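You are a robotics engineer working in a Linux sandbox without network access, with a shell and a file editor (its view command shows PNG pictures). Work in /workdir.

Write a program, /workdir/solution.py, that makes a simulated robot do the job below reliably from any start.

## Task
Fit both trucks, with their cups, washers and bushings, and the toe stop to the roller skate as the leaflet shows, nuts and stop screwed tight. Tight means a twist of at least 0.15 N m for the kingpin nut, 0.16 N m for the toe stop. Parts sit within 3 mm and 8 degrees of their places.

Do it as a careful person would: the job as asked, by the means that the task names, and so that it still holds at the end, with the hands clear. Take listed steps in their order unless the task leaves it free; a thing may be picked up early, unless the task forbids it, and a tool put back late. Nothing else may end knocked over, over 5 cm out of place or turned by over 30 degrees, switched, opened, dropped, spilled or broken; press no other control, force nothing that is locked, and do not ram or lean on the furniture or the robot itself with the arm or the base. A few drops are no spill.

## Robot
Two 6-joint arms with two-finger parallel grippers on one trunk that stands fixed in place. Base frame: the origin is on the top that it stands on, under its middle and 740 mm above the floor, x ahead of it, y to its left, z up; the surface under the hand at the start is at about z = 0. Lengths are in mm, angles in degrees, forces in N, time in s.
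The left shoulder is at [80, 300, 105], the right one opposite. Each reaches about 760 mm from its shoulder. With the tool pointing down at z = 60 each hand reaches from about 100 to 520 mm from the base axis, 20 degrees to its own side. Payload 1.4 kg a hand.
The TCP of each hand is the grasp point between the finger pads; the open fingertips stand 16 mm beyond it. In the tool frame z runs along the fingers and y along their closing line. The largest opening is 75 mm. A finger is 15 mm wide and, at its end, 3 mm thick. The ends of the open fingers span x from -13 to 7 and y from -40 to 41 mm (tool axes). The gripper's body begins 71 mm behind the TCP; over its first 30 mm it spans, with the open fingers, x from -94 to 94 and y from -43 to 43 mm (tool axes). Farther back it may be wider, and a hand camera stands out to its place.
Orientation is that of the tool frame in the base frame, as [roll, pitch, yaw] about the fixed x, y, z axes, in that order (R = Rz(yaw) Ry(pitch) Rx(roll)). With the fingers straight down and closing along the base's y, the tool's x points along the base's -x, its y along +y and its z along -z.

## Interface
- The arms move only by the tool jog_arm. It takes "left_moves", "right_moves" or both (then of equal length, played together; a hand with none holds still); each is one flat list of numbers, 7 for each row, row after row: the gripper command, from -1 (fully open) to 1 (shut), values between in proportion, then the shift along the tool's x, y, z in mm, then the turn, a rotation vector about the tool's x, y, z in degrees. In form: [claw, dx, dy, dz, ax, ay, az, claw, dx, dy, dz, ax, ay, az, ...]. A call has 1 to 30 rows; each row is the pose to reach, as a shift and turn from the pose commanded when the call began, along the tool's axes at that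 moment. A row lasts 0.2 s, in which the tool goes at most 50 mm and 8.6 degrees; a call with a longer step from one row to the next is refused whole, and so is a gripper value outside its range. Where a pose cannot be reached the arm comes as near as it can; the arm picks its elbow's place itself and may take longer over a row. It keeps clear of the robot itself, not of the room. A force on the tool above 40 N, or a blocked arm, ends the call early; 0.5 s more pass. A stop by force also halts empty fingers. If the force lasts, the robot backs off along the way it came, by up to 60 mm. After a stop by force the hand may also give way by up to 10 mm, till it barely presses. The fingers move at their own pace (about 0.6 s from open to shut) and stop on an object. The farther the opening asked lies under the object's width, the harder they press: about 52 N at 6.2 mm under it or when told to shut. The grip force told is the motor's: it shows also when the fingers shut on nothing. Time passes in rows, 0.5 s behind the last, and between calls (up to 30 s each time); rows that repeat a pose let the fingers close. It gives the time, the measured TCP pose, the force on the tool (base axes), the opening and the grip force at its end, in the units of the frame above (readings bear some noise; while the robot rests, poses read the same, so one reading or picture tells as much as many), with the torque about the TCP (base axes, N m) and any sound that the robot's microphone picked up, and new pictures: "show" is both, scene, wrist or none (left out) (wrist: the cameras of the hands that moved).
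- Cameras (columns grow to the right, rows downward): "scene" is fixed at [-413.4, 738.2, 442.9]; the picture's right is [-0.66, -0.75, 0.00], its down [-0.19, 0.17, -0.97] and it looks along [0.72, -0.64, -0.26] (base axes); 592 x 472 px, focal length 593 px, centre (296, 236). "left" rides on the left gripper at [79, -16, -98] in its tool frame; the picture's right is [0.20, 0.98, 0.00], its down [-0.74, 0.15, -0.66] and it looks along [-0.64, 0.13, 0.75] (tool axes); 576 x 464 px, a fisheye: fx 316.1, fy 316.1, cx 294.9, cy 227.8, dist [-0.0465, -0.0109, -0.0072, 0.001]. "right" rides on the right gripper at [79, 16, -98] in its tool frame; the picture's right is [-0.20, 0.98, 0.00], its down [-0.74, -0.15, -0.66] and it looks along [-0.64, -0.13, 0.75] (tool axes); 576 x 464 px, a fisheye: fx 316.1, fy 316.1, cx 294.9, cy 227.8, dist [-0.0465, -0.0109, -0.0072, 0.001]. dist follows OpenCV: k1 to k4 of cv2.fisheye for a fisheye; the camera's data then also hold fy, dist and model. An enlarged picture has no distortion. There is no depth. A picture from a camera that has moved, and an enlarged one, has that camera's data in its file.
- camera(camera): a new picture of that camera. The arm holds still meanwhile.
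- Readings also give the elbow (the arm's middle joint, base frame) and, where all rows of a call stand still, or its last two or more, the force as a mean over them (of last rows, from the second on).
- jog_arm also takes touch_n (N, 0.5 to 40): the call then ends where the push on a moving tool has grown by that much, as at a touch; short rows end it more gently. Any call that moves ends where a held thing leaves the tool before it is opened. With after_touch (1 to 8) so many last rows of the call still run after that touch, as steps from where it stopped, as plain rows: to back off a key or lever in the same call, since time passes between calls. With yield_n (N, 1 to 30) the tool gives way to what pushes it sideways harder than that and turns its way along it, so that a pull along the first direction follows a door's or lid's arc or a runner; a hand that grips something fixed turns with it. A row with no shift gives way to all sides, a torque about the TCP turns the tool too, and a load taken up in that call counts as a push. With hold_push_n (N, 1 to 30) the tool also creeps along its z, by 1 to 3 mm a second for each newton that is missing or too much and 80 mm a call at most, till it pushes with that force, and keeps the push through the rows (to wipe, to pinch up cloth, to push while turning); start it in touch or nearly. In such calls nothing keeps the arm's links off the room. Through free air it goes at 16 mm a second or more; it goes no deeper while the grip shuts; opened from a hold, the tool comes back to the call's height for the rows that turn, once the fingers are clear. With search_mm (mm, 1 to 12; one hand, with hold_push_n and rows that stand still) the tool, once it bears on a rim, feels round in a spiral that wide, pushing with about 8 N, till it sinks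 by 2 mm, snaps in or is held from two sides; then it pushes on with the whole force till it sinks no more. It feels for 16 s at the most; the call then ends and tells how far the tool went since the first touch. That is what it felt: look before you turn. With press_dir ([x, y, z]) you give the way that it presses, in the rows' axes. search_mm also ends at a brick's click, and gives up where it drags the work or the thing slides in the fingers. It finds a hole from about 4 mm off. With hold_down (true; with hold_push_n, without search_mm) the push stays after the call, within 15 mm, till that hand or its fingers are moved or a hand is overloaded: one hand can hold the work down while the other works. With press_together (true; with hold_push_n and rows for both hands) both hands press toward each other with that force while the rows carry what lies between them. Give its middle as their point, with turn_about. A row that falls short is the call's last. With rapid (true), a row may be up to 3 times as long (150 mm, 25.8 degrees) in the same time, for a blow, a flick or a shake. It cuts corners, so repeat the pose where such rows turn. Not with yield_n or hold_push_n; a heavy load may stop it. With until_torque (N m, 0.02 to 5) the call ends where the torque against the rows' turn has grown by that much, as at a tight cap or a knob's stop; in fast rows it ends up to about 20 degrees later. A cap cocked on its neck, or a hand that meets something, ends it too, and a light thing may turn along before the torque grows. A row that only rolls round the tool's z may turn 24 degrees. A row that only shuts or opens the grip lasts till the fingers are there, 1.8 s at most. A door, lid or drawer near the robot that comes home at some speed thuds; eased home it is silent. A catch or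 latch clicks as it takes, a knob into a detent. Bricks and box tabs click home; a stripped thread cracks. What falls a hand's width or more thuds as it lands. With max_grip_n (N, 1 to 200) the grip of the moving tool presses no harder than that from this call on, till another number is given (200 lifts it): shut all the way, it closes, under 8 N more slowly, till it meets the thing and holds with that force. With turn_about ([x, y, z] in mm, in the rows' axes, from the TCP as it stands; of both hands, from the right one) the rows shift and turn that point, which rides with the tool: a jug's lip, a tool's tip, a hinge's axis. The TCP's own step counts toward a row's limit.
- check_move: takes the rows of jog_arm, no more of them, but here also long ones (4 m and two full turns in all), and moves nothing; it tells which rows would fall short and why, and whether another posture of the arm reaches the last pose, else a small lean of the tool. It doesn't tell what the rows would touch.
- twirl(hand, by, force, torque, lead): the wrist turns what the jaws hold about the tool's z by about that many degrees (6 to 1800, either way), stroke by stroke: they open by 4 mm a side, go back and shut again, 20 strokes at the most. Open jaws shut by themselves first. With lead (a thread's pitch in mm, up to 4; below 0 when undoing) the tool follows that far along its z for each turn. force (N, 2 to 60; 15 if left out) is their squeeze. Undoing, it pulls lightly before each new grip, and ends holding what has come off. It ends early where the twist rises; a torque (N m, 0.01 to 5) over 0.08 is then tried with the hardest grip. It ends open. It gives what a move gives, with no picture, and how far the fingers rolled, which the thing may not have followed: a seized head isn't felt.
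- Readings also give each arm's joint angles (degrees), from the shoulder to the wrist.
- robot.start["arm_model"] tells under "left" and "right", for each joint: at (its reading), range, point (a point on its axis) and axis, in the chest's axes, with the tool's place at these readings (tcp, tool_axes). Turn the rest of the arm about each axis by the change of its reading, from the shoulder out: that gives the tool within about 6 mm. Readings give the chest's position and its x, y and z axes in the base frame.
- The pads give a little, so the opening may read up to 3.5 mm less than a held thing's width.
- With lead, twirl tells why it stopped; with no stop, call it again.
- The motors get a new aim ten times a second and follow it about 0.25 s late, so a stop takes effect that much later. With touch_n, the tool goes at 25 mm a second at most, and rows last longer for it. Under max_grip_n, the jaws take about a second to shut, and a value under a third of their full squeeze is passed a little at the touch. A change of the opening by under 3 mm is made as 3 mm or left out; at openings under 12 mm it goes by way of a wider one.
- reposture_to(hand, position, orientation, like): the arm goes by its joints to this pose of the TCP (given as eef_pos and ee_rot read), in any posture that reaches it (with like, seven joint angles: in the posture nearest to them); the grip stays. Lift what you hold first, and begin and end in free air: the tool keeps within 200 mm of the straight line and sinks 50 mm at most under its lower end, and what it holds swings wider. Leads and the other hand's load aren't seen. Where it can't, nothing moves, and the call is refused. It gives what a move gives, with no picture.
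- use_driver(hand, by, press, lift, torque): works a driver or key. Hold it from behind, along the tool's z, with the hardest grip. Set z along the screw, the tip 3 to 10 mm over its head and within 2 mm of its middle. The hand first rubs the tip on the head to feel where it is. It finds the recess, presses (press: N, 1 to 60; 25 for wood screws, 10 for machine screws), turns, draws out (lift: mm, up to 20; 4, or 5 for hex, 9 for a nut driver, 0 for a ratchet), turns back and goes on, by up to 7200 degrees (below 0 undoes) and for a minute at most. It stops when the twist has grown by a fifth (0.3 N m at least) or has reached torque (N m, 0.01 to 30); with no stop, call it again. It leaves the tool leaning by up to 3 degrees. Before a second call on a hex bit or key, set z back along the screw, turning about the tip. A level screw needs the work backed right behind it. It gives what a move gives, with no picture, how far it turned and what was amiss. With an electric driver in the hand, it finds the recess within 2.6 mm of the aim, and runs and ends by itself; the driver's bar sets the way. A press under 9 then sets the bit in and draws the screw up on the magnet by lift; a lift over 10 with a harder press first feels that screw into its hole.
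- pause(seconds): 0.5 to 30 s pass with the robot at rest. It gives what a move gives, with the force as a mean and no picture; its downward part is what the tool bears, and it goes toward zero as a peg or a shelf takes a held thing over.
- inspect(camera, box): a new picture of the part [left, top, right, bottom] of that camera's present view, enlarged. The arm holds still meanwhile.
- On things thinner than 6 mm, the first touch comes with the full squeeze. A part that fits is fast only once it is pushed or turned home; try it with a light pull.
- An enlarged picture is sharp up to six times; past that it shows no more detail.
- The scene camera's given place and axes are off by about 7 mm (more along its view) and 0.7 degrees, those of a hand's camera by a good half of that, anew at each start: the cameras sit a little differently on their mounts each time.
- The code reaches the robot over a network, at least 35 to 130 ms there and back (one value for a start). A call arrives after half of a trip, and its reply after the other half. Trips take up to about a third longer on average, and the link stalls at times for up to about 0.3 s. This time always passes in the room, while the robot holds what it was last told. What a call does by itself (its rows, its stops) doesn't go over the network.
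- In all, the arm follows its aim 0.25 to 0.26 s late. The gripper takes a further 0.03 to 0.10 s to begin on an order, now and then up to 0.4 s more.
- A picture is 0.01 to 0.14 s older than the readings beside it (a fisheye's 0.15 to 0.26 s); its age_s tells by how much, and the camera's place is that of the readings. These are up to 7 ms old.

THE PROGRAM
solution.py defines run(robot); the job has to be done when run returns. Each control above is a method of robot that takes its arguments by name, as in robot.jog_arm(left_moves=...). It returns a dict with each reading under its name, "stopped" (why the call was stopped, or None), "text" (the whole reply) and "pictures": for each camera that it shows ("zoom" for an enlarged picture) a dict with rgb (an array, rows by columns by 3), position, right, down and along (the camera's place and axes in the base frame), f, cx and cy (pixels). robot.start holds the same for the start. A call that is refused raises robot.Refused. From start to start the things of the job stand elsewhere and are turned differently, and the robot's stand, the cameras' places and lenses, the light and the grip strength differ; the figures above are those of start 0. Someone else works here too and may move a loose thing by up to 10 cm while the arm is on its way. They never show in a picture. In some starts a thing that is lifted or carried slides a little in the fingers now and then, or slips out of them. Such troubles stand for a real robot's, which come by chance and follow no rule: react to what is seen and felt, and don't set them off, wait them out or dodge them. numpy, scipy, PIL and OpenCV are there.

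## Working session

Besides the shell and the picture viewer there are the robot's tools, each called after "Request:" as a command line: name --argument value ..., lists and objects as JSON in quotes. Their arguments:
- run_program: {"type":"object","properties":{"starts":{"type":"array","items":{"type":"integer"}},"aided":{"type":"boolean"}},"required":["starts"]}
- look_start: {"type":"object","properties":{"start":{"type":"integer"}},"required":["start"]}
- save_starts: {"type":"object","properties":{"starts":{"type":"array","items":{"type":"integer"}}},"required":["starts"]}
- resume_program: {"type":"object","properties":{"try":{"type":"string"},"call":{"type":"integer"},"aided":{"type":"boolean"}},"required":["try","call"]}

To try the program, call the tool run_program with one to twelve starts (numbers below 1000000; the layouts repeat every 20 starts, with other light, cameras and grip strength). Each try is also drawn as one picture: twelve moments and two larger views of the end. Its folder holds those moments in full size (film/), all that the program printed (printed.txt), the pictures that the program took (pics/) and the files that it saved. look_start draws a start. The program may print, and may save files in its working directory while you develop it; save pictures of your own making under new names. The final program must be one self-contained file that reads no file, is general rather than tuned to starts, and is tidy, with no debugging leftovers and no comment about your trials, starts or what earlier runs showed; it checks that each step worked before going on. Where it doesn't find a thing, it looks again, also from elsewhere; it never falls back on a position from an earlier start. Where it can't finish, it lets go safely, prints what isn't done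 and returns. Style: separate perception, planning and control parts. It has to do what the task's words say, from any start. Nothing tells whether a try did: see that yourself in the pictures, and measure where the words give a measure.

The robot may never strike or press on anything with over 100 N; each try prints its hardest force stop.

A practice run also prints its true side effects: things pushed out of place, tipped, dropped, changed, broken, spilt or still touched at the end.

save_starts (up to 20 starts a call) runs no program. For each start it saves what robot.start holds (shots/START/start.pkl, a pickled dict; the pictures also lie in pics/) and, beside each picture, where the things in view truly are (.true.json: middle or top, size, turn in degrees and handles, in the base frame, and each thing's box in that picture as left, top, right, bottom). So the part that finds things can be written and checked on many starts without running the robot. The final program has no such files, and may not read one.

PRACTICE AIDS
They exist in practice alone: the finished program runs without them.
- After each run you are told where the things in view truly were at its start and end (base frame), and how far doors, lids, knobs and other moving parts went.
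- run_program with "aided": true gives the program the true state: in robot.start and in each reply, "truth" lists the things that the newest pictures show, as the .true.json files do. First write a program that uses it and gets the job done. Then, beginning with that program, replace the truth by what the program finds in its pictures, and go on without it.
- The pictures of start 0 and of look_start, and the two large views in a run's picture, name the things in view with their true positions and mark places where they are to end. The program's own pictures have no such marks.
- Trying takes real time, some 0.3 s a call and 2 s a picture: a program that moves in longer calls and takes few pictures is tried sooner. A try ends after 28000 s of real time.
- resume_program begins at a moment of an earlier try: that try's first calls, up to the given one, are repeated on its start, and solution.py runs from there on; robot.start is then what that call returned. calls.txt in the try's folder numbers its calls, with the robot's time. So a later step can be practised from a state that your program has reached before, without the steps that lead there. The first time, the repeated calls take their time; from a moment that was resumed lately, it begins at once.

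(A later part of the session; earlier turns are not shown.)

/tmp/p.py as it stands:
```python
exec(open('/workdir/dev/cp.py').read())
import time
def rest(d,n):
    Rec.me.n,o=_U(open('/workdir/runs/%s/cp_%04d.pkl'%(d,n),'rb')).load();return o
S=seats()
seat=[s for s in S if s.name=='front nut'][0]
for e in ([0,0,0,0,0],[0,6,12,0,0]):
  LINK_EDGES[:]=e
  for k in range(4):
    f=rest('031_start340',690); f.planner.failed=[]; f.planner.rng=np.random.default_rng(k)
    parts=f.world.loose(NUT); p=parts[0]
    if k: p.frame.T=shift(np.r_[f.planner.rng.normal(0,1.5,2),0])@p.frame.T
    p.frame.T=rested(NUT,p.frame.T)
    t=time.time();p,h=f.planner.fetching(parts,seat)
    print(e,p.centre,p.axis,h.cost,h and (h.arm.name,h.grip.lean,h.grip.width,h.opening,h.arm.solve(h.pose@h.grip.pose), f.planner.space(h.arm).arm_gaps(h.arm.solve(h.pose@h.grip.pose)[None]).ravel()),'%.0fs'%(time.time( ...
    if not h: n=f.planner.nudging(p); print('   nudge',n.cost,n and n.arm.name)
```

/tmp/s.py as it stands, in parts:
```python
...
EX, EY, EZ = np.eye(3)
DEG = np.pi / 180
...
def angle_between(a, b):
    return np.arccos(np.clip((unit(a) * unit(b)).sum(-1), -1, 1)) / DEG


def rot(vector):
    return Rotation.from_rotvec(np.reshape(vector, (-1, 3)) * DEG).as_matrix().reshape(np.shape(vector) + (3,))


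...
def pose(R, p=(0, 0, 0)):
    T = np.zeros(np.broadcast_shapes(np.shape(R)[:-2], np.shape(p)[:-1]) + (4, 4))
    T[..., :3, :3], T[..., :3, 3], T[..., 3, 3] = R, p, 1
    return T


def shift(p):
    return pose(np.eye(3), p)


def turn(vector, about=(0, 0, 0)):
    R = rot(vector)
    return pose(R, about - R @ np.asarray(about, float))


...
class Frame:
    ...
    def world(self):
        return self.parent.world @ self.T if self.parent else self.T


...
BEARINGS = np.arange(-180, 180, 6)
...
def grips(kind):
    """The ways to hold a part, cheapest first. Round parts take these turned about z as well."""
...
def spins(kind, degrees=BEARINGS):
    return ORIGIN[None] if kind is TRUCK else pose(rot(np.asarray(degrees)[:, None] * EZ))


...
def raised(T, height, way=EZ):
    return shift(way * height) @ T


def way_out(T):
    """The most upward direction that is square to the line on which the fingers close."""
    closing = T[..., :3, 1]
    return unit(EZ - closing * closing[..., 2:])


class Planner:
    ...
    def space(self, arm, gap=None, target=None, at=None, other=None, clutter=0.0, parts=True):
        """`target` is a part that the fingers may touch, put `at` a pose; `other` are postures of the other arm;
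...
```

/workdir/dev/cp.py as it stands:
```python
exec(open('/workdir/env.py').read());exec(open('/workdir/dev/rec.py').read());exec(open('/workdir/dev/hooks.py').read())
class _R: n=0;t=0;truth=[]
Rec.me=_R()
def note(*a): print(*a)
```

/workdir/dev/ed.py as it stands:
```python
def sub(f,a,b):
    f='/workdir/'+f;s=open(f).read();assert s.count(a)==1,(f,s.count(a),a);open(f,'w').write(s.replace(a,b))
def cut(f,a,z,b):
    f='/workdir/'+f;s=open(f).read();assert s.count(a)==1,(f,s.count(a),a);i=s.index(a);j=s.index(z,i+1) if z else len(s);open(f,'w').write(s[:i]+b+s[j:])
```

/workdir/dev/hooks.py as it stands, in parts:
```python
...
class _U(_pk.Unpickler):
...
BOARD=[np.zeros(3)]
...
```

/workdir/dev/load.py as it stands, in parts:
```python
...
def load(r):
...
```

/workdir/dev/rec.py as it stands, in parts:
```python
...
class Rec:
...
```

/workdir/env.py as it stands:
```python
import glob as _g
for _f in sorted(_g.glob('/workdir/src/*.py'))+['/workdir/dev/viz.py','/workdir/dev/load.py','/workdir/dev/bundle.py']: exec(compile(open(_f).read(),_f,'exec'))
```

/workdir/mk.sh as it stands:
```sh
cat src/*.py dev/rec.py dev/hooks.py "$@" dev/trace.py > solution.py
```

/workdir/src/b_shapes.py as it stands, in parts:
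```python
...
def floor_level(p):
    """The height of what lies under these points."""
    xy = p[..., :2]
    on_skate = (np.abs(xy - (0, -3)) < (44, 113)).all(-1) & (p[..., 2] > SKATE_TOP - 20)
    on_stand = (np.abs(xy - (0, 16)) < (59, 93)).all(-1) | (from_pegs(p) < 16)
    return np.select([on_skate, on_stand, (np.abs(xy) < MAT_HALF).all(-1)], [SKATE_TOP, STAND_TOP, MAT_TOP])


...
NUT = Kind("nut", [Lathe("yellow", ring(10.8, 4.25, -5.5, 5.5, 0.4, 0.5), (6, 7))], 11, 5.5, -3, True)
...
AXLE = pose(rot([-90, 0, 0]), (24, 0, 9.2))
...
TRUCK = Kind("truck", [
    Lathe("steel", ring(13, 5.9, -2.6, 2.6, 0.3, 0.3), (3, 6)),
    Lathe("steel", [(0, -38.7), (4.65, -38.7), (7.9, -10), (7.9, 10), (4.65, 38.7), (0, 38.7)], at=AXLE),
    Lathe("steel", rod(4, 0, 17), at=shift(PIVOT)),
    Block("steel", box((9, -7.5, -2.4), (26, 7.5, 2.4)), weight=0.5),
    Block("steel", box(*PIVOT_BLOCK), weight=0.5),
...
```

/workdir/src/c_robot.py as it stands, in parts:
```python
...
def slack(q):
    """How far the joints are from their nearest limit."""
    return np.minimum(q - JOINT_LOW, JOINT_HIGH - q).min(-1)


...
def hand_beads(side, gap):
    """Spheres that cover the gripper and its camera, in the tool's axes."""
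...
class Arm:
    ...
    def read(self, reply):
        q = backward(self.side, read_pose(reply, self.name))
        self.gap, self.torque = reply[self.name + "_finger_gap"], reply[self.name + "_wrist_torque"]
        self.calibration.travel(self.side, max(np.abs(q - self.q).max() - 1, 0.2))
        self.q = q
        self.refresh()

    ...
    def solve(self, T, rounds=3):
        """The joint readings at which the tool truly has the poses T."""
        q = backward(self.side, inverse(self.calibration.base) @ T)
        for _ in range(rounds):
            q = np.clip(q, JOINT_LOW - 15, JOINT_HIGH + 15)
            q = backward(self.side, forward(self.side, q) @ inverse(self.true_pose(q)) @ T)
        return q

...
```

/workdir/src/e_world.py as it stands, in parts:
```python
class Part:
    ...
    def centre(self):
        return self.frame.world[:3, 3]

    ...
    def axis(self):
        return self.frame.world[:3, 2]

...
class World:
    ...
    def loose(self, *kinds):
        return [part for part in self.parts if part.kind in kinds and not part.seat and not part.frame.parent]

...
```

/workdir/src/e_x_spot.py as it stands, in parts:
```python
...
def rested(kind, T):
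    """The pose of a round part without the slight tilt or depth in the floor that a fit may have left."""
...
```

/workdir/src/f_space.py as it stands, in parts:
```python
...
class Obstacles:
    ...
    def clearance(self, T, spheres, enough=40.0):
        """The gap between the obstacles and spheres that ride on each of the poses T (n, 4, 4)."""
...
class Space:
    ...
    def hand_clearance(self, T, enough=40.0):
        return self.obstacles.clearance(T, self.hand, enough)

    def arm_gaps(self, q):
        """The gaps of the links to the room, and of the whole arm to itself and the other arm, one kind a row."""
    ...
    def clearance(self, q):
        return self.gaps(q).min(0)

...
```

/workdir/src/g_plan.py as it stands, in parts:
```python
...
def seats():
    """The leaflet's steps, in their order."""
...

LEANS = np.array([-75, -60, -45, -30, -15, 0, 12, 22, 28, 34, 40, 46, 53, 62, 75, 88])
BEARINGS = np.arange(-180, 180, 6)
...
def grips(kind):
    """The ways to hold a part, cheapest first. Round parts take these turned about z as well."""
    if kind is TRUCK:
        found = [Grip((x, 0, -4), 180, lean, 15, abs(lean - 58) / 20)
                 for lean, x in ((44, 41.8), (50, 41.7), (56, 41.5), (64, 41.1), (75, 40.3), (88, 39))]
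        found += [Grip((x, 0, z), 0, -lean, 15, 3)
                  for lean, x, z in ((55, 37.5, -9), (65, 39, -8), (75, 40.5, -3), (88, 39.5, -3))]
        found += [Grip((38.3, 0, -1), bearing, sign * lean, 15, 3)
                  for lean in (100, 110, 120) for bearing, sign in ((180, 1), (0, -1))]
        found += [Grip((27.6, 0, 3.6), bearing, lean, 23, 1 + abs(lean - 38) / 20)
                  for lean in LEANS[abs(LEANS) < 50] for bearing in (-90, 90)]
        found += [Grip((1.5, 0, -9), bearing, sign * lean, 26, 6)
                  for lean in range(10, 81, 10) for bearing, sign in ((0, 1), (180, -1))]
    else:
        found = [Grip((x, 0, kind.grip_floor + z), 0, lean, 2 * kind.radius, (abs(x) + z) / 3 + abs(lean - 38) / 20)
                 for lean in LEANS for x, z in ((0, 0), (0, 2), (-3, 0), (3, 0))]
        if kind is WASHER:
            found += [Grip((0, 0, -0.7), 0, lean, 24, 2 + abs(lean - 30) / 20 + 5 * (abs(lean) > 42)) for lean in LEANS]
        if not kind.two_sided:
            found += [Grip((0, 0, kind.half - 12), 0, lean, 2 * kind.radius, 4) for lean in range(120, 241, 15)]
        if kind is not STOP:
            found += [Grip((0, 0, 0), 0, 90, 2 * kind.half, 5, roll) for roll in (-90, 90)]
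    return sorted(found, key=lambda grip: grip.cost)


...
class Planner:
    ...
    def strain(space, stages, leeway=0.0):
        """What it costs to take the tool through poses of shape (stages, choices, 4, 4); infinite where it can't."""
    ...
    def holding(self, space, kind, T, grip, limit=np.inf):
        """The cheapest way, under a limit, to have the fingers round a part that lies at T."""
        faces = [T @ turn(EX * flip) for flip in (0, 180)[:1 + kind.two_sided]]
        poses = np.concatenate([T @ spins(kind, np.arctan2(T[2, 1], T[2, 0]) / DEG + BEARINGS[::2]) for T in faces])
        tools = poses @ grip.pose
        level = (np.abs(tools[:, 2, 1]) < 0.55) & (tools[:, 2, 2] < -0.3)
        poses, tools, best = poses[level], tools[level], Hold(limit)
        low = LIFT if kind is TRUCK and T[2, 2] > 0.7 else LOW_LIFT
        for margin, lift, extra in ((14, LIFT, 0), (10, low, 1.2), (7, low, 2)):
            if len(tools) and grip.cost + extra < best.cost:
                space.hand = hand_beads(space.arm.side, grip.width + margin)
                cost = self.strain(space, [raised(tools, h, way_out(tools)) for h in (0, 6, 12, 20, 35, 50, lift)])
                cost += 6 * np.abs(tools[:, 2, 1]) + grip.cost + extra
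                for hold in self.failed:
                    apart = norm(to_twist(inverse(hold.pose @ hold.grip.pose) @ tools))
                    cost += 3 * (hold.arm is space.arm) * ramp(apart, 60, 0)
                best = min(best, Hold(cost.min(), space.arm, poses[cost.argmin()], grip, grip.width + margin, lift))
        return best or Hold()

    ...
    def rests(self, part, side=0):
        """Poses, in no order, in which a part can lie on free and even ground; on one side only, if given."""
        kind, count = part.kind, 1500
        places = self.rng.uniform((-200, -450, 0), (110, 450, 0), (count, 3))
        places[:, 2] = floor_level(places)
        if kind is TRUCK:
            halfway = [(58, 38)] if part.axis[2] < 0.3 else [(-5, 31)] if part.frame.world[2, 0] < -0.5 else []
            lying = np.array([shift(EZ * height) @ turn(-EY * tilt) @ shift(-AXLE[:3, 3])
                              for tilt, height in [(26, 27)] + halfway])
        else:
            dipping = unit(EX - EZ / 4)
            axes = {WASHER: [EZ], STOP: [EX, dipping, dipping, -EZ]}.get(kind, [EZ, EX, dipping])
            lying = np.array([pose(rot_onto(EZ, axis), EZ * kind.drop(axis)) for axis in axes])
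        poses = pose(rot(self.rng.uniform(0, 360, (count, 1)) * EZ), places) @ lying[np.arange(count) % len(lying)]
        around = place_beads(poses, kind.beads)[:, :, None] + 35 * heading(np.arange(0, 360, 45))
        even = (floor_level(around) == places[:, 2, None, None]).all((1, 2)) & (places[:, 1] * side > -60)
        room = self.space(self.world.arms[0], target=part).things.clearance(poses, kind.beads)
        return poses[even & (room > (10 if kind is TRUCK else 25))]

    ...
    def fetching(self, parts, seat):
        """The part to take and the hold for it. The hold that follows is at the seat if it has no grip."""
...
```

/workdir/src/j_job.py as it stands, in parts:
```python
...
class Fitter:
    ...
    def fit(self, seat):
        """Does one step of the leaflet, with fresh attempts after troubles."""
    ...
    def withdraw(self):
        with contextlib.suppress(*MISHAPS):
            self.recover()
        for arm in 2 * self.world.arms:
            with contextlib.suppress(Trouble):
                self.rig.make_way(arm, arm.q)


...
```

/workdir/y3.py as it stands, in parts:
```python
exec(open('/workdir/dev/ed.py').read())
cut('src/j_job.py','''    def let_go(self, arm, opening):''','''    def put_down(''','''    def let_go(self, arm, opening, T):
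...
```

```bash
cd /workdir && cat > /tmp/p2.py <<'E'
exec(open('/workdir/dev/cp.py').read())
def rest(d,n):
    Rec.me.n,o=_U(open('/workdir/runs/%s/cp_%04d.pkl'%(d,n),'rb')).load();return o
f=rest('031_start340',690); f.planner.failed=[]
p=f.world.loose(NUT)[0]; T=p.frame.T=rested(NUT,p.frame.T)
arm=[a for a in f.world.arms if a.side>0][0]
sp=f.planner.space(arm,target=p,at=T); out=[]
kind=NUT
for grip in grips(NUT):
    faces = [T @ turn(EX * flip) for flip in (0, 180)]
    poses = np.concatenate([U @ spins(kind, np.arctan2(U[2, 1], U[2, 0]) / DEG + BEARINGS[::2]) for U in faces])
    tools=poses@grip.pose
    tools=tools[(np.abs(tools[:, 2, 1]) < 0.55) & (tools[:, 2, 2] < -0.3)]
    if not len(tools): continue
    sp.hand=hand_beads(arm.side,grip.width+7)
    st=np.array([raised(tools,h,way_out(tools)) for h in (0,6,12,20,35,52)])
    hc=sp.hand_clearance(st.reshape(-1,4,4)).reshape(6,-1).min(0)
    q0,q1=arm.solve(st[0]),arm.solve(st[-1])
    for i in range(len(tools)):
        if min(slack(q0[i]),slack(q1[i]))<-3: continue
        g0,g1=sp.arm_gaps(q0[i:i+1]).ravel(),sp.arm_gaps(q1[i:i+1]).ravel()
        out.append((min(hc[i]-0.3,slack(q0[i])-4.5,slack(q1[i])-4.5,g0.min()-4,g1.min()-4),grip.lean,grip.width,round(grip.cost,1),round(hc[i],1),q0[i].round(),q1[i].round(),g0.min().round(),g0.argmin(),g1.min().round(),tools[i,2,1:3]))
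for o in sorted(out,key=lambda o:-o[0])[:25]: print('%.1f'%o[0],*o[1:])
E
python3 /tmp/p2.py
```

```text
1.2 -75 22 6.3 3.0 [ 23.   3. 134.  65.  98.   8.] [ 25.  -2. 126.  78.  97.  10.] 5.0 5 6.0 [ 0.17 -0.91]
0.8 -75 22 5.6 1.1 [ 23.   4. 134.  64.  98.   8.] [ 25.  -2. 126.  78.  97.  10.] 6.0 5 5.0 [ 0.17 -0.91]
0.6 -75 22 6.6 1.2 [ 13.   2. 133.  65.  90.   2.] [ 13.  -3. 125.  78.  90.   2.] 5.0 5 11.0 [-0.   -0.93]
0.4 -75 22 6.6 2.6 [ 23.   4. 133.  65.  98.   8.] [ 25.  -2. 125.  78.  97.  10.] 8.0 5 4.0 [ 0.17 -0.91]
0.2 -75 22 6.6 0.7 [ 23.   4. 134.  64.  98.   8.] [ 25.  -2. 127.  77.  97.  10.] 4.0 5 6.0 [ 0.17 -0.91]
-1.4 -75 22 5.6 0.8 [ 13.   2. 134.  64.  90.   2.] [ 13.  -3. 126.  77.  90.   2.] 3.0 5 9.0 [-0.   -0.93]
-2.3 -75 22 6.3 2.0 [ 13.   2. 134.  64.  90.   2.] [ 13.  -4. 126.  77.  90.   2.] 2.0 5 9.0 [-0.   -0.93]
-2.3 -75 22 6.6 0.3 [  3.   3. 134.  65.  83.  -4.] [  1.  -2. 126.  78.  84.  -7.] 2.0 5 6.0 [-0.17 -0.91]
-3.3 -75 22 6.6 -1.6 [ 13.   2. 135.  63.  90.   2.] [ 13.  -3. 127.  77.  90.   2.] 1.0 5 8.0 [-0.   -0.93]
-4.4 -75 22 5.6 -2.0 [  3.   3. 134.  64.  83.  -4.] [  1.  -2. 127.  77.  83.  -7.] -0.0 5 5.0 [-0.17 -0.91]
-5.4 -75 22 6.3 0.0 [  3.   3. 135.  64.  83.  -4.] [  1.  -3. 127.  78.  84.  -7.] -1.0 5 4.0 [-0.17 -0.91]
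-5.6 -75 22 6.6 -5.3 [ -7.   6. 134.  65.  75. -11.] [-11.   1. 126.  79.  77. -15.] -1.0 5 4.0 [-0.33 -0.86]
-6.4 -75 22 6.6 -1.9 [  3.   3. 135.  63.  82.  -4.] [  1.  -3. 127.  77.  83.  -6.] -2.0 5 3.0 [-0.17 -0.91]
-6.7 -75 22 5.6 -6.2 [ -7.   6. 134.  65.  75. -11.] [-11.   1. 127.  78.  77. -15.] -3.0 5 2.0 [-0.33 -0.86]
-7.7 -75 22 6.3 -5.6 [ -7.   5. 135.  65.  75. -11.] [-11.   0. 127.  79.  77. -15.] -4.0 5 1.0 [-0.33 -0.86]
-8.8 -75 22 6.6 -5.5 [ -7.   6. 135.  64.  75. -10.] [-11.   0. 128.  78.  77. -15.] -5.0 5 1.0 [-0.33 -0.86]
-11.0 88 22 3.5 -10.7 [ 13.  22. 123.  72.  90.   1.] [ 13.  15. 118.  84.  90.   1.] 7.0 2 22.0 [-0.   -0.78]
-13.4 88 22 2.5 -13.1 [ 13.  22. 124.  71.  90.   1.] [ 13.  15. 119.  83.  90.   1.] 4.0 2 21.0 [-0.   -0.78]
-13.7 -75 22 6.6 -13.4 [-16.  11. 134.  67.  69. -17.] [-22.   5. 127.  80.  72. -23.] -2.0 5 4.0 [-0.47 -0.78]
-14.4 -75 22 5.6 -14.1 [-16.  10. 134.  66.  68. -17.] [-22.   5. 128.  79.  72. -23.] -4.0 5 2.0 [-0.47 -0.78]
-14.5 -75 22 6.3 -14.2 [-16.  10. 135.  66.  69. -17.] [-22.   5. 128.  80.  72. -23.] -5.0 5 2.0 [-0.47 -0.78]
-14.6 88 22 3.2 -14.3 [ 13.  23. 124.  71.  90.   1.] [ 13.  16. 119.  83.  90.   1.] 3.0 2 22.0 [-0.   -0.78]
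-15.7 -75 22 6.6 -15.4 [-16.  10. 135.  65.  68. -17.] [-22.   5. 129.  79.  72. -22.] -6.0 5 1.0 [-0.47 -0.78]
-15.8 88 22 3.5 -15.5 [ 13.  22. 125.  70.  90.   1.] [ 13.  15. 120.  82.  90.   1.] 1.0 2 20.0 [-0.   -0.78]
-15.9 -60 22 5.9 3.8 [ 25. -13. 141.  60.  99.   8.] [ 28. -17. 131.  73.  99.  11.] -12.0 4 7.0 [ 0.17 -0.98]
```

```bash
cd /workdir && python3 - <<'E'
exec(open('/workdir/dev/ed.py').read())
sub('src/g_plan.py',"LEANS = np.array([-75, -60,","LEANS = np.array([-82, -75, -68, -60,")
E
python3 /tmp/p2.py | head -8; sed -i 's/for e in (\[0,0,0,0,0\],\[0,6,12,0,0\])/for e in ([0,6,12,0,0],)/; s/range(4)/range(8)/' /tmp/p.py; python3 /tmp/p.py
```

```text
1.2 -75 22 6.3 3.0 [ 23.   3. 134.  65.  98.   8.] [ 25.  -2. 126.  78.  97.  10.] 5.0 5 6.0 [ 0.17 -0.91]
0.8 -75 22 5.6 1.1 [ 23.   4. 134.  64.  98.   8.] [ 25.  -2. 126.  78.  97.  10.] 6.0 5 5.0 [ 0.17 -0.91]
0.6 -75 22 6.6 1.2 [ 13.   2. 133.  65.  90.   2.] [ 13.  -3. 125.  78.  90.   2.] 5.0 5 11.0 [-0.   -0.93]
0.4 -75 22 6.6 2.6 [ 23.   4. 133.  65.  98.   8.] [ 25.  -2. 125.  78.  97.  10.] 8.0 5 4.0 [ 0.17 -0.91]
0.2 -75 22 6.6 0.7 [ 23.   4. 134.  64.  98.   8.] [ 25.  -2. 127.  77.  97.  10.] 4.0 5 6.0 [ 0.17 -0.91]
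-0.0 -82 22 6.7 0.3 [ 13.  10. 131.  67.  90.   2.] [ 13.   3. 124.  80.  90.   2.] 9.0 5 13.0 [-0.   -0.88]
-0.2 -82 22 7.0 0.1 [ 13.  10. 130.  68.  90.   2.] [ 13.   4. 123.  80.  90.   2.] 12.0 5 16.0 [-0.   -0.88]
-1.1 -82 22 6.7 -0.8 [  4.  10. 131.  67.  83.  -5.] [  1.   4. 124.  80.  84.  -7.] 6.0 5 9.0 [-0.17 -0.86]
[0, 6, 12, 0, 0] [-139.74  254.71   13.32] [-0.79  0.16  0.6 ] 15.672722347946944 ('right', np.int64(88), 22, 36, array([ 71.58,  55.74,  49.71,  51.2 ,  55.41, -85.08]), array([ 40.  ,   4.93,  40.  ,  40.  , 435.03, 222.94, 477.51, 442.71])) 8s
[0, 6, 12, 0, 0] [-139.22  255.94   13.32] [-0.79  0.16  0.6 ] 14.574352918147186 ('right', np.int64(88), 22, 36, array([ 71.57,  56.24,  48.77,  51.65,  55.41, -85.09]), array([ 40.  ,   5.9 ,  40.  ,  40.  , 436.36, 222.4 , 478.83, 444.04])) 5s
[0, 6, 12, 0, 0] [-139.46  253.93   13.32] [-0.79  0.16  0.6 ] 16.169033569208345 ('right', np.int64(88), 22, 36, array([ 71.52,  55.52,  50.14,  51.04,  55.39, -85.14]), array([ 40.  ,   4.15,  40.  ,  40.  , 434.38, 223.13, 476.88, 442.03])) 6s
[0, 6, 12, 0, 0] [-136.68  250.88   13.32] [-0.79  0.16  0.6 ] inf <__main__.Hold object at 0x7fc10b5582d0> 3s
   nudge inf <__main__.Hold object at 0x7fc0f4700850>
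[0, 6, 12, 0, 0] [-140.72  254.45   13.32] [-0.79  0.16  0.6 ] 14.714811824187802 ('right', np.int64(88), 22, 36, array([ 71.67,  55.51,  50.15,  50.93,  55.45, -84.98]), array([ 40.  ,   4.97,  40.  ,  40.  , 434.5 , 223.26, 476.93, 442.18])) 4s
[0, 6, 12, 0, 0] [-140.94  252.72   13.32] [-0.79  0.16  0.6 ] 20.529356425597932 ('right', np.int64(88), 22, 36, array([ 71.81,  54.77,  51.29,  50.46,  55.51, -84.83]), array([ 40.  ,   4.46,  40.  ,  40.  , 432.78, 223.83, 475.25, 440.43])) 10s
[0, 6, 12, 0, 0] [-138.16  257.38   13.32] [-0.79  0.16  0.6 ] 20.622216439071238 ('right', np.int64(88), 22, 36, array([ 71.51,  56.91,  47.5 ,  52.28,  55.38, -85.16]), array([ 40.  ,   6.26,  40.  ,  40.  , 438.03, 221.63, 480.52, 445.73])) 7s
[0, 6, 12, 0, 0] [-139.74  255.16   13.32] [-0.79  0.16  0.6 ] 15.03721785933761 ('right', np.int64(88), 22, 36, array([ 71.59,  55.9 ,  49.43,  51.32,  55.42, -85.07]), array([ 40.  ,   5.33,  40.  ,  40.  , 435.46, 222.79, 477.92, 443.14])) 5s
```

```bash
cd /workdir && python3 - <<'E'
exec(open('/workdir/dev/ed.py').read())
sub('src/g_plan.py',"LEANS = np.array([-82, -75, -68, -60,","LEANS = np.array([-75, -60,")
sub('src/g_plan.py',"""                cost = self.strain(space, [raised(tools, h, way_out(tools)) for h in (0, 6, 12, 20, 35, 50, lift)])
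""","""                stages = [raised(tools, height, way_out(tools)) for height in (0, 6, 12, 20, 35, 50, lift)]
                cost = self.strain(space, stages, np.clip(len(self.failed) / 2 - 0.5, 0, 1.5))
""")
E
ls runs/031_start345/cp_*; cat > /tmp/p3.py <<'E'
exec(open('/workdir/dev/cp.py').read())
import time
def rest(d,n):
    Rec.me.n,o=_U(open('/workdir/runs/%s/cp_%04d.pkl'%(d,n),'rb')).load();return o
seat=[s for s in seats() if s.name=='rear truck'][0]
rng=np.random.default_rng(1);ok=0;n=0
f=rest('031_start345',270); f.planner.failed=[]
p=max(f.world.loose(TRUCK),key=lambda p:p.centre[1])
while n<60:
    c=np.r_[rng.uniform((-130,100),(130,340)),0]; c[2]=floor_level(c); yaw=rng.uniform(0,360)
    p.frame.T=pose(rot(yaw*EZ),c)@shift(EZ*27)@turn(-EY*124)@shift(-AXLE[:3,3])
    if f.planner.space(f.world.arms[0],target=p).things.clearance(p.frame.T[None],TRUCK.beads)[0]<-2: continue
    n+=1;t=time.time();_,h=f.planner.fetching([p],seat);ok+=bool(h)
    print(c.round(),int(yaw),'%.1f'%h.cost,(h.arm.name,h.grip.lean,h.grip.width,'%.0f'%angle_between(h.then.pose[:3,2],EZ)) if h else '-','%.0fs'%(time.time()-t),flush=True)
print(ok,n)
E
timeout 560 python3 /tmp/p3.py > /tmp/before.txt; cat /tmp/before.txt
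```

```text
runs/031_start345/cp_0041.pkl
runs/031_start345/cp_0077.pkl
runs/031_start345/cp_0126.pkl
runs/031_start345/cp_0156.pkl
runs/031_start345/cp_0191.pkl
runs/031_start345/cp_0222.pkl
runs/031_start345/cp_0270.pkl
runs/031_start345/cp_0452.pkl
runs/031_start345/cp_0485.pkl
runs/031_start345/cp_0519.pkl
runs/031_start345/cp_0550.pkl
runs/031_start345/cp_0598.pkl
runs/031_start345/cp_0632.pkl
runs/031_start345/cp_0664.pkl
runs/031_start345/cp_0730.pkl
runs/031_start345/cp_0761.pkl
runs/031_start345/cp_0827.pkl
runs/031_start345/cp_0875.pkl
[  3. 328.  12.] 51 8.5 ('left', -75, 15, '0') 0s
[117. 175.  12.] 152 inf - 0s
[120. 274.  12.] 194 inf - 0s
[ 94. 310.  12.] 169 inf - 0s
[ 57. 301.  12.] 101 16.4 ('left', 120, 15, '58') 3s
[121. 136.  12.] 173 inf - 0s
[ 85. 313.  12.] 237 inf - 0s
[-102.  252.   22.] 136 16.7 ('left', 120, 15, '58') 4s
[ 70. 226.  12.] 53 16.1 ('left', 120, 15, '58') 4s
[ 89. 194.  12.] 350 8.5 ('left', -75, 15, '0') 0s
[-78. 337.   0.] 272 14.0 ('left', 88, 15, '58') 2s
[ -2. 333.   0.] 102 13.7 ('left', 88, 15, '58') 2s
[ 27. 293.  12.] 226 17.2 ('left', 120, 15, '58') 4s
[ 94. 276.  12.] 216 inf - 0s
[ 10. 208.  12.] 344 9.1 ('left', -75, 15, '0') 0s
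[ 90. 325.  12.] 8 8.5 ('left', -75, 15, '0') 0s
[ 26. 162.  12.] 95 inf - 0s
[100. 176.  12.] 7 9.3 ('left', -75, 15, '0') 0s
[ 85. 115.  12.] 33 inf - 0s
[ 44. 266.  12.] 58 14.9 ('left', 110, 15, '58') 3s
[-124.  116.   12.] 347 15.4 ('left', -88, 15, '58') 2s
[ 66. 116.  12.] 59 inf - 0s
[116. 256.  12.] 210 inf - 0s
[-118.  116.   12.] 28 6.7 ('left', 75, 15, '0') 0s
[ 86. 143.  12.] 225 inf - 0s
[ 81. 322.  12.] 239 inf - 0s
[ 34. 191.  12.] 243 17.0 ('left', 110, 15, '58') 1s
[ 50. 300.  12.] 128 inf - 0s
[116. 295.  12.] 352 8.5 ('left', -75, 15, '0') 0s
[-56. 327.  12.] 346 15.1 ('left', -88, 15, '58') 3s
[ 38. 167.  12.] 256 13.7 ('left', 88, 15, '58') 2s
[ 59. 308.  12.] 17 8.5 ('left', -75, 15, '0') 0s
[ 16. 309.  12.] 71 8.2 ('left', -65, 15, '0') 0s
[ 67. 175.  12.] 130 inf - 0s
[ 14. 322.  12.] 0 9.1 ('left', -75, 15, '0') 0s
[ 56. 331.   0.] 274 16.4 ('left', 110, 15, '58') 2s
[ 54. 274.  12.] 289 5.6 ('left', 64, 15, '0') 0s
[101. 317.  12.] 325 8.2 ('left', -65, 15, '0') 0s
[-76. 235.  12.] 280 6.8 ('left', 75, 15, '0') 0s
[-34. 178.  12.] 258 8.1 ('left', 75, 15, '0') 0s
[  1. 323.  12.] 83 9.3 ('left', -75, 15, '0') 0s
[ 95. 320.  12.] 227 inf - 0s
[103. 165.  12.] 355 8.4 ('left', -65, 15, '0') 0s
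[ 94. 321.  12.] 336 8.2 ('left', -65, 15, '0') 0s
[ 68. 138.  12.] 71 inf - 0s
[  3. 290.  12.] 359 9.3 ('left', -75, 15, '0') 0s
[ 78. 314.  12.] 352 8.4 ('left', -65, 15, '0') 0s
[ 91. 271.  12.] 72 9.8 ('left', -65, 15, '0') 0s
[ 34. 297.  12.] 335 8.5 ('left', -75, 15, '0') 0s
[-88. 297.  22.] 279 13.9 ('left', 88, 15, '58') 2s
[-36. 169.  12.] 259 7.4 ('left', 75, 15, '0') 0s
[-43. 176.  12.] 285 6.6 ('left', 75, 15, '0') 0s
[-10. 265.  12.] 310 7.0 ('left', 75, 15, '0') 0s
[ 78. 180.  12.] 122 inf - 0s
[ 55. 309.  12.] 97 16.4 ('left', 120, 15, '58') 2s
[ 43. 322.  12.] 16 8.6 ('left', -75, 15, '0') 0s
[ 83. 157.  12.] 288 7.4 ('left', 75, 15, '0') 0s
[ 37. 292.  12.] 144 inf - 0s
[-13. 322.  12.] 25 9.3 ('left', -75, 15, '0') 0s
[-92. 334.   0.] 95 12.7 ('left', 88, 15, '58') 2s
42 60
```

```bash
cd /workdir && grep -n "def rested" -A22 src/*.py | cut -c1-170; python3 - <<'E'
exec(open('/workdir/dev/ed.py').read())
sub('src/g_plan.py',"for lean in (100, 110, 120) for bearing","for lean in range(100, 161, 10) for bearing")
sub('src/g_plan.py',"""            halfway = [(58, 38)] if part.axis[2] < 0.3 else [(-5, 31)] if part.frame.world[2, 0] < -0.5 else []
""","""            halfway = [(58, 38)] if part.axis[2] < 0.3 else [(-5, 31)] if part.frame.world[2, 0] < -0.5 else []
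            halfway += [(124, 27)] * bool(part.axis[2] < 0)
""")
E
timeout 560 python3 /tmp/p3.py > /tmp/after.txt; paste <(cut -c1-60 /tmp/before.txt | awk '{printf "%-62s\n",$0}') <(sed 's/.*\] [0-9]* //' /tmp/after.txt)
```

```text
src/e_x_spot.py:92:def rested(kind, T):
src/e_x_spot.py-93-    """The pose of a round part without the slight tilt or depth in the floor that a fit may have left."""
src/e_x_spot.py-94-    if kind is TRUCK:
src/e_x_spot.py-95-        return T
src/e_x_spot.py-96-    if abs(T[2, 2]) > 0.985:
src/e_x_spot.py-97-        T = pose(rot_onto(T[:3, 2], np.sign(T[2, 2]) * EZ) @ T[:3, :3], T[:3, 3])
src/e_x_spot.py-98-    sunk = floor_level(T[:3, 3]) + kind.drop(T[:3, 2]) - T[2, 3]
src/e_x_spot.py-99-    return shift(EZ * sunk * (0 < sunk < 5)) @ T
src/e_x_spot.py-100-
src/e_x_spot.py-101-
src/e_x_spot.py-102-def best_match(scene, picture, guesses, sweep_mm, doubt):
src/e_x_spot.py-103-    """Of some guessed parts, the one that a close-up bears out best, fitted, and the share of its edges seen."""
src/e_x_spot.py-104-    scale, scene = picture.scale(guesses[0].centre), visible_scene(scene, picture)
src/e_x_spot.py-105-
src/e_x_spot.py-106-    def with_part(part):
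src/e_x_spot.py-107-        return scene + [(part.kind.shape, part.frame)]
src/e_x_spot.py-108-
src/e_x_spot.py-109-    merits = [Outline(picture, with_part(part), [part.frame], 8).sweep(sweep_mm * scale)[1] for part in guesses]
src/e_x_spot.py-110-    upright = [i for i, part in enumerate(guesses) if part.axis[2] == 1]
src/e_x_spot.py-111-    behind, results = render(picture, picture.camera, solids_of(scene), picture.grid(12))[0], []
src/e_x_spot.py-112-    for part in (guesses[i] for i in {*np.argsort(merits)[-6:], *upright}):
src/e_x_spot.py-113-        part.doubt(*doubt)
src/e_x_spot.py-114-        fit = Fit([picture], with_part(part), [part.frame], None, sweep_mm * scale, (int(2.5 * scale + 4), 8, 4), 12, 6)
[  3. 328.  12.] 51 8.5 ('left', -75, 15, '0') 0s             	8.5 ('left', -75, 15, '0') 0s
[117. 175.  12.] 152 inf - 0s                                 	18.3 ('left', 150, 15, '124') 4s
[120. 274.  12.] 194 inf - 0s                                 	17.4 ('left', 140, 15, '124') 3s
[ 94. 310.  12.] 169 inf - 0s                                 	16.8 ('left', 140, 15, '124') 3s
[ 57. 301.  12.] 101 16.4 ('left', 120, 15, '58') 3s          	16.4 ('left', 120, 15, '58') 2s
[121. 136.  12.] 173 inf - 0s                                 	20.0 ('left', 150, 15, '124') 3s
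[ 85. 313.  12.] 237 inf - 0s                                 	18.8 ('left', -150, 15, '124') 4s
[-102.  252.   22.] 136 16.7 ('left', 120, 15, '58') 4s       	16.7 ('left', 120, 15, '58') 4s
[ 70. 226.  12.] 53 16.1 ('left', 120, 15, '58') 4s           	16.5 ('left', 120, 15, '58') 2s
[ 89. 194.  12.] 350 8.5 ('left', -75, 15, '0') 0s            	8.5 ('left', -75, 15, '0') 0s
[-78. 337.   0.] 272 14.0 ('left', 88, 15, '58') 2s           	14.1 ('left', 88, 15, '58') 2s
[ -2. 333.   0.] 102 13.7 ('left', 88, 15, '58') 2s           	13.9 ('left', 88, 15, '58') 2s
[ 27. 293.  12.] 226 17.2 ('left', 120, 15, '58') 4s          	17.7 ('left', 120, 15, '58') 3s
[ 94. 276.  12.] 216 inf - 0s                                 	17.2 ('left', 140, 15, '124') 4s
[ 10. 208.  12.] 344 9.1 ('left', -75, 15, '0') 0s            	9.1 ('left', -75, 15, '0') 0s
[ 90. 325.  12.] 8 8.5 ('left', -75, 15, '0') 0s              	8.5 ('left', -75, 15, '0') 0s
[ 26. 162.  12.] 95 inf - 0s                                  	19.4 ('left', -150, 15, '124') 4s
[100. 176.  12.] 7 9.3 ('left', -75, 15, '0') 0s              	9.3 ('left', -75, 15, '0') 0s
[ 85. 115.  12.] 33 inf - 0s                                  	inf - 1s
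[ 44. 266.  12.] 58 14.9 ('left', 110, 15, '58') 3s           	14.9 ('left', 110, 15, '58') 2s
[-124.  116.   12.] 347 15.4 ('left', -88, 15, '58') 2s       	15.4 ('left', -110, 15, '124') 2s
[ 66. 116.  12.] 59 inf - 0s                                  	inf - 0s
[116. 256.  12.] 210 inf - 0s                                 	17.7 ('left', 140, 15, '124') 4s
[-118.  116.   12.] 28 6.7 ('left', 75, 15, '0') 0s           	6.7 ('left', 75, 15, '0') 0s
[ 86. 143.  12.] 225 inf - 0s                                 	inf - 0s
[ 81. 322.  12.] 239 inf - 0s                                 	17.2 ('left', 140, 15, '124') 4s
[ 34. 191.  12.] 243 17.0 ('left', 110, 15, '58') 1s          	17.0 ('left', 110, 15, '58') 1s
[ 50. 300.  12.] 128 inf - 0s                                 	16.9 ('left', 140, 15, '124') 4s
[116. 295.  12.] 352 8.5 ('left', -75, 15, '0') 0s            	8.5 ('left', -75, 15, '0') 0s
[-56. 327.  12.] 346 15.1 ('left', -88, 15, '58') 3s          	15.1 ('left', -88, 15, '58') 2s
[ 38. 167.  12.] 256 13.7 ('left', 88, 15, '58') 2s           	13.7 ('left', 88, 15, '58') 2s
[ 59. 308.  12.] 17 8.5 ('left', -75, 15, '0') 0s             	8.5 ('left', -75, 15, '0') 0s
[ 16. 309.  12.] 71 8.2 ('left', -65, 15, '0') 0s             	8.2 ('left', -65, 15, '0') 0s
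[ 67. 175.  12.] 130 inf - 0s                                 	16.4 ('left', 140, 15, '124') 4s
[ 14. 322.  12.] 0 9.1 ('left', -75, 15, '0') 0s              	9.1 ('left', -75, 15, '0') 0s
[ 56. 331.   0.] 274 16.4 ('left', 110, 15, '58') 2s          	16.8 ('left', 120, 15, '58') 2s
[ 54. 274.  12.] 289 5.6 ('left', 64, 15, '0') 0s             	5.6 ('left', 64, 15, '0') 0s
[101. 317.  12.] 325 8.2 ('left', -65, 15, '0') 0s            	8.2 ('left', -65, 15, '0') 0s
[-76. 235.  12.] 280 6.8 ('left', 75, 15, '0') 0s             	6.8 ('left', 75, 15, '0') 0s
[-34. 178.  12.] 258 8.1 ('left', 75, 15, '0') 0s             	8.1 ('left', 75, 15, '0') 0s
[  1. 323.  12.] 83 9.3 ('left', -75, 15, '0') 0s             	9.3 ('left', -75, 15, '0') 0s
[ 95. 320.  12.] 227 inf - 0s                                 	18.3 ('left', 140, 15, '124') 4s
[103. 165.  12.] 355 8.4 ('left', -65, 15, '0') 0s            	8.4 ('left', -65, 15, '0') 0s
[ 94. 321.  12.] 336 8.2 ('left', -65, 15, '0') 0s            	8.2 ('left', -65, 15, '0') 0s
[ 68. 138.  12.] 71 inf - 0s                                  	18.6 ('left', -140, 15, '124') 3s
[  3. 290.  12.] 359 9.3 ('left', -75, 15, '0') 0s            	9.3 ('left', -75, 15, '0') 0s
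[ 78. 314.  12.] 352 8.4 ('left', -65, 15, '0') 0s            	8.4 ('left', -65, 15, '0') 0s
[ 91. 271.  12.] 72 9.8 ('left', -65, 15, '0') 0s             	9.8 ('left', -65, 15, '0') 0s
[ 34. 297.  12.] 335 8.5 ('left', -75, 15, '0') 0s            	8.5 ('left', -75, 15, '0') 0s
[-88. 297.  22.] 279 13.9 ('left', 88, 15, '58') 2s           	13.9 ('left', 88, 15, '58') 3s
[-36. 169.  12.] 259 7.4 ('left', 75, 15, '0') 0s             	7.4 ('left', 75, 15, '0') 0s
[-43. 176.  12.] 285 6.6 ('left', 75, 15, '0') 0s             	6.6 ('left', 75, 15, '0') 0s
[-10. 265.  12.] 310 7.0 ('left', 75, 15, '0') 0s             	7.0 ('left', 75, 15, '0') 0s
[ 78. 180.  12.] 122 inf - 0s                                 	16.8 ('left', 140, 15, '124') 3s
[ 55. 309.  12.] 97 16.4 ('left', 120, 15, '58') 2s           	16.7 ('left', 120, 15, '58') 3s
[ 43. 322.  12.] 16 8.6 ('left', -75, 15, '0') 0s             	8.6 ('left', -75, 15, '0') 0s
[ 83. 157.  12.] 288 7.4 ('left', 75, 15, '0') 0s             	7.4 ('left', 75, 15, '0') 0s
[ 37. 292.  12.] 144 inf - 0s                                 	16.6 ('left', 140, 15, '124') 4s
[-13. 322.  12.] 25 9.3 ('left', -75, 15, '0') 0s             	9.3 ('left', -75, 15, '0') 0s
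[-92. 334.   0.] 95 12.7 ('left', 88, 15, '58') 2s            	12.7 ('left', 88, 15, '58') 2s
42 60                                                         	57 60
```

```bash
cd /workdir && ls -t *.py | head; for f in y1.py y2.py y3.py; do echo "== $f"; head -30 $f; done; grep -l "restore" *.py; grep -h "PICK tru" runs/0[12-3]*/notes.txt | sed 's/.*) t//' | awk '{print ($1>60?"over":"up"),$6,$7,$9}' | sort | uniq -c
```

```text
solution.py
z1.py
y3.py
y2.py
y1.py
lab.py
e1.py
a9.py
t9.py
a8.py
== y1.py
exec(open('env.py').read())
for d in sorted(glob.glob('runs/025_*')):
    L=[]
    with open(d+'/log.pkl','rb') as f:
        while True:
            try: L.append(pickle.load(f))
            except EOFError: break
    G={h:read_pose(L[0]['r'],h) for h in SIDES};groups=[];last=-99
    for e in L[1:]:
        r=e['r']
        if not isinstance(r,dict): continue
        if e['name']=='reposture_to': G[e['kw']['hand']]=pose(Rotation.from_euler('xyz',e['kw']['orientation'],degrees=True).as_matrix(),e['kw']['position'])
        if e['name']!='jog_arm': continue
        for h in SIDES:
            if h+'_moves' in e['kw']:
                R=np.reshape(e['kw'][h+'_moves'],(-1,7));G[h]=G[h]@from_twist(R[-1,[4,5,6,1,2,3]])
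                if r['stopped']: G[h]=read_pose(r,h)
                elif e['kw'].get('rapid') and len(R)==16:
                    if e['n']-last>25: groups.append([h])
                    last=e['n'];groups[-1].append(np.r_[apply(read_pose(r,h),PAD)-apply(G[h],PAD),r[h+'_finger_gap']])
    for g in groups:
        a=np.array(g[1:]);print(d[-8:],g[0][0],len(a),'mean',a.mean(0),'zmax %.1f'%a[:,2].max(),'gapmin',a[:,3].min())
== y2.py
exec(open('/workdir/dev/ed.py').read())
sub('src/b_shapes.py','''def floor_level(p):''','''def from_pegs(p):
    """How far these points are beside the nearest washer peg."""
    return norm(p[..., None, :2] - np.array(WASHER_PEGS)[:, :2, 3]).min(-1)


def floor_level(p):''')
sub('src/b_shapes.py','''    on_peg = norm(xy[..., None, :] - np.array(WASHER_PEGS)[:, :2, 3]).min(-1) < 16
    on_stand = (np.abs(xy - (0, 16)) < (59, 93)).all(-1)
    return np.select([on_skate, on_peg | on_stand, (''','''    on_stand = (np.abs(xy - (0, 16)) < (59, 93)).all(-1) | (from_pegs(p) < 16)
    return np.select([on_skate, on_stand, (''')
sub('src/e_world.py','''            by_count = -2.5 if i >= nuts else 2.5 * (i < len(rings) - bushings)
            part.kind = NUT if part.nut_odds + by_count > 0 else BUSHING
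''','''            surplus = i < min(nuts, len(rings) - bushings) or not bushings
            part.kind = NUT if surplus or part.nut_odds > 2.5 * (i >= nuts) else BUSHING
''')
sub('src/e_world.py','''    def covers(self, place):''','''    @property
    def aloft(self):
        return self.centre[2] > SKATE_TOP - 20

    def covers(self, place):''')
sub('src/e_x_spot.py','''        results.append((merit * (1 if likely else 0.6), part, shown * fit.support(part.frame)))
''','''        if part.kind is CUP and from_pegs(part.centre) < 12:
            merit, shown = -np.inf, 0
        results.append((merit * (1 if likely else 0.6), part, shown * fit.support(part.frame)))
''')
sub('src/i_scout.py','''    def suspect(self, place, spread_mm):''','''    def take_stock(self):
        self.search(lambda: self.world.missing(*KIT) <= 0, 14)

    def seek(self, kind):
== y3.py
exec(open('/workdir/dev/ed.py').read())
cut('src/j_job.py','''    def let_go(self, arm, opening):''','''    def put_down(''','''    def let_go(self, arm, opening, T):
        """Opens the fingers; the part that they held is expected at the pose T."""
        frame, arm.held = arm.held.frame, None
        frame.parent, frame.T = None, T
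        self.rig.grip(arm, opening)

''')
sub('src/j_job.py','''        self.let_go(arm, hold.opening).frame.T = hold.pose
''','''        self.let_go(arm, hold.opening, hold.pose)
''')
sub('src/j_job.py','''        self.let_go(arm, width + 7)
        part.frame.T = nearest_twin(part.kind, seat.at((seat.release + 3) * seat.threaded), part.frame.T)
''','''        landing = seat.at((seat.release + 3) * seat.threaded)
        self.let_go(arm, width + 7, nearest_twin(part.kind, landing, part.frame.world))
''')
cut('src/j_job.py','''        for arm in self.world.arms:
            part = arm.held
''','''            elif not part and arm.opening == 0:''','''        for arm in 2 * self.world.arms:
            part = arm.held
            if part and (arm.gap < min(self.hold.grip.width - 5, 2) or arm.tool.T[2, 3] < 55):
                if seat and self.offset(part, seat)[0] < 20:
                    self.let_go(arm, self.hold.opening, nearest_twin(part.kind, seat.pose, part.frame.world))
                else:
                    self.let_go(arm, self.hold.opening, part.frame.world)
                    self.scout.lose(part)
''')
sub('src/e_world.py','''        T = self.frame.world
        self.frame.parent, self.frame.T = parent, inverse(parent.world) @ T if parent else T
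''','''        self.frame.parent, self.frame.T = parent, inverse(parent.world) @ self.frame.world
solution.py
x3.py
      2 over -65 w15 DETOUR
      2 over -88 w15 DETOUR
      1 over 110 w15 DETOUR
      1 over 120 w15 DETOUR
      1 over 64 w15 
      2 over 88 w15 
      1 up -20 w26 DETOUR
      1 up -40 w26 DETOUR
      2 up 12 w23 DETOUR
      2 up 22 w23 DETOUR
      1 up 28 w23 DETOUR
      7 up 34 w23 DETOUR
     23 up 40 w23 
     10 up 40 w23 DETOUR
     11 up 44 w15 
      4 up 44 w15 DETOUR
     21 up 46 w23 
      1 up 46 w23 DETOUR
      7 up 50 w15 
     37 up 56 w15 
      5 up 56 w15 DETOUR
     11 up 64 w15 
      3 up 75 w15 
      3 up 88 w15 
```

```bash
cd /workdir && cat x3.py | head -20; ls -la runs/030_start316 | head; head -5 runs/030_start316/notes.txt; grep -ln "_U(" *.py /tmp/*.py
```

```text
def tr(part,seat):
    C=[t for t in Rec.me.truth if NAMES.get(t['name']) is part.kind and t['centre'][2]>200]
    return (C[0]['centre'][2],C[0]['yaw']) if C else None
def ring_q(arm,P,seat,h,A): return list(arm.solve(np.array([turn(-EZ*a,seat.pose[:3,3])@raised(P,h) for a in A])))
def rep(arm,part,seat,P,tag,st):
    c=seat.pose[:3,3];T=arm.tool.T@inverse(P);note(tag,st or '','F',arm.force.round(),'M',arm.torque,'g',arm.gap,'p',(apply(T,c)-c).round(1),'a %.0f'%-rotvec(T[:3,:3])[2],tr(part,seat))
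def ease(n): return (.5-.5*np.cos(np.linspace(.5,np.pi-.5,n+1))/np.cos(.5))[1:]
def screw(s,arm,part,seat,P,S,h,N,G):
    rig=s.rig;here=lambda:[backward(arm.side,arm.goal)]
    st=rig.play(arm,ring_q(arm,P,seat,h-2,np.linspace(0,S,15)[1:]),0,max_grip_n=G);rep(arm,part,seat,P,'first',st)
    for k in range(N):
        h-=1.25*S/360;b=ring_q(arm,P,seat,h,S-S*ease(7));f=ring_q(arm,P,seat,h,S*ease(7))
        st=rig.play(arm,here()+b+b[-1:]+f,[s.width+13]*8+[0]*8,rapid=True);rep(arm,part,seat,P,'fast %d h%.1f'%(k,h),st)
    hits=0
    for k in range(10):
        h=max(h-1.25*S/360,0)
        rig.play(arm,here()+ring_q(arm,P,seat,h,-rotvec((arm.tool.T@inverse(P))[:3,:3])[2]*(1-ease(7))),s.width+13,rapid=True)
        if hits==0:
            st=rig.play(arm,here()+ring_q(arm,P,seat,h,np.linspace(0,S,15)[1:]),0,until_torque=.2);rep(arm,part,seat,P,'slow',st);hits+=bool(st) or k==7
        else:
total 908
drwxr-xr-x   3 agent agent   4096 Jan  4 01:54 .
drwxr-xr-x 135 agent agent   4096 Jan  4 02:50 ..
-rw-r--r--   1 agent agent   2203 Jan  1  1970 calls.txt
drwxr-xr-x   2 agent agent   4096 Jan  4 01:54 film
-rw-r--r--   1 agent agent 904747 Jan  1  1970 film.png
-rw-r--r--   1 agent agent    609 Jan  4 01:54 printed.txt
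-rw-r--r--   1 agent agent    126 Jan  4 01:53 solution.py
a1.py
a3.py
a5.py
solution.py
t5.py
t7.py
t9.py
x8.py
/tmp/p.py
/tmp/p2.py
/tmp/p3.pyhead: cannot open 'runs/030_start316/notes.txt' for reading: No such file or directory
```

```bash
cd /workdir && cat a5.py | head -30; echo ----; cat x8.py | head -20; echo; cat runs/030_start316/solution.py; cat runs/023_start47/solution.py | tail -90 | grep -n "restore\|_U(\|def run" 
```

```text
exec(open('dev/cp.py').read())
np.set_printoptions(precision=0)
import sys
d='runs/'+sys.argv[1];L=load(d);n,f=_U(open([c for c in sorted(glob.glob(d+'/cp_*')) if int(c[-8:-4])<int(sys.argv[2])][-1],'rb')).load();w=f.world
O=Obstacles([(p.frame.T@T,h) for p in w.parts if p.seat for T,h in p.kind.bulk]+FIXTURES[4:])
for e in L[n:int(sys.argv[3])+1]:
    r=e['r']
    if e['name']=='jog_arm':
        for a in w.arms:
            m=e['kw'].get(a.name+'_moves')
            if m:
                m=np.reshape(m,(-1,7));P=a.goal@from_twist(np.c_[m[:,4:],m[:,1:4]]);a.goal=P[-1]
                if e['n']>=int(sys.argv[2]):
                    q=backward(a.side,P);links=[w.calibration.base@T for T in link_poses(a.side,q)[:5]]+[a.true_pose(q)];best=[]
                    for i,(T,g) in enumerate(zip(links,LINK_BEADS+[hand_beads(a.side,a.gap)])):
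                        D=O._distances(place_beads(T,g),slice(None))-g[:,3:];k=np.unravel_index(D.argmin(),D.shape);best.append((round(D.min()),i,int(k[0]),g[k[1]],O.poses[k[2],:3,3]))
                    print(e['n'],a.name,len(m),*['| %d link%d row%d %s %s'%b for b in sorted(best,key=lambda b:b[0])[:2]])
        for a in w.arms: a.read(r)
----

def run(robot):
    Rec.me.n,f=_U(open('/workdir/runs/021_start47/cp_0957.pkl','rb')).load()
    f.scout.fallen=None;f.scout.start_afresh(50)
    for a in f.world.arms: a.adrift=False
    f.scout.fallen=NUT;f.world.missing=lambda *k:1;f.scout.look(f.world.arms[0]);del f.world.missing
    for seat in seats()[13:14]: f.fit(seat)

def run(robot):
    print("\n".join(l for l in robot.start["text"].splitlines() if not l.startswith(("left","chest")))[:900])
14:class _U(_pk.Unpickler):
20:def restore(run,n):
22:    Rec.me.n,o=_U(open(glob.glob('/workdir/runs/%03d_*/cp_%04d.pkl'%(run,n))[0],'rb')).load();return o
35:def run(robot):
36:    Rec.me.n,f=_U(open('/workdir/runs/021_start47/cp_0957.pkl','rb')).load()
88:def run(robot):
```

```bash
cd /workdir && cat > z2.py <<'E'

def run(robot):
    Rec.me.n,f=_U(open('/workdir/runs/031_start345/cp_0270.pkl','rb')).load()
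    BOARD[0]=np.array([368,18,0.])
    for seat in seats()[6:8]: f.fit(seat)
    f.withdraw()
E
sh mk.sh z2.py
```

```text
(no output)
```

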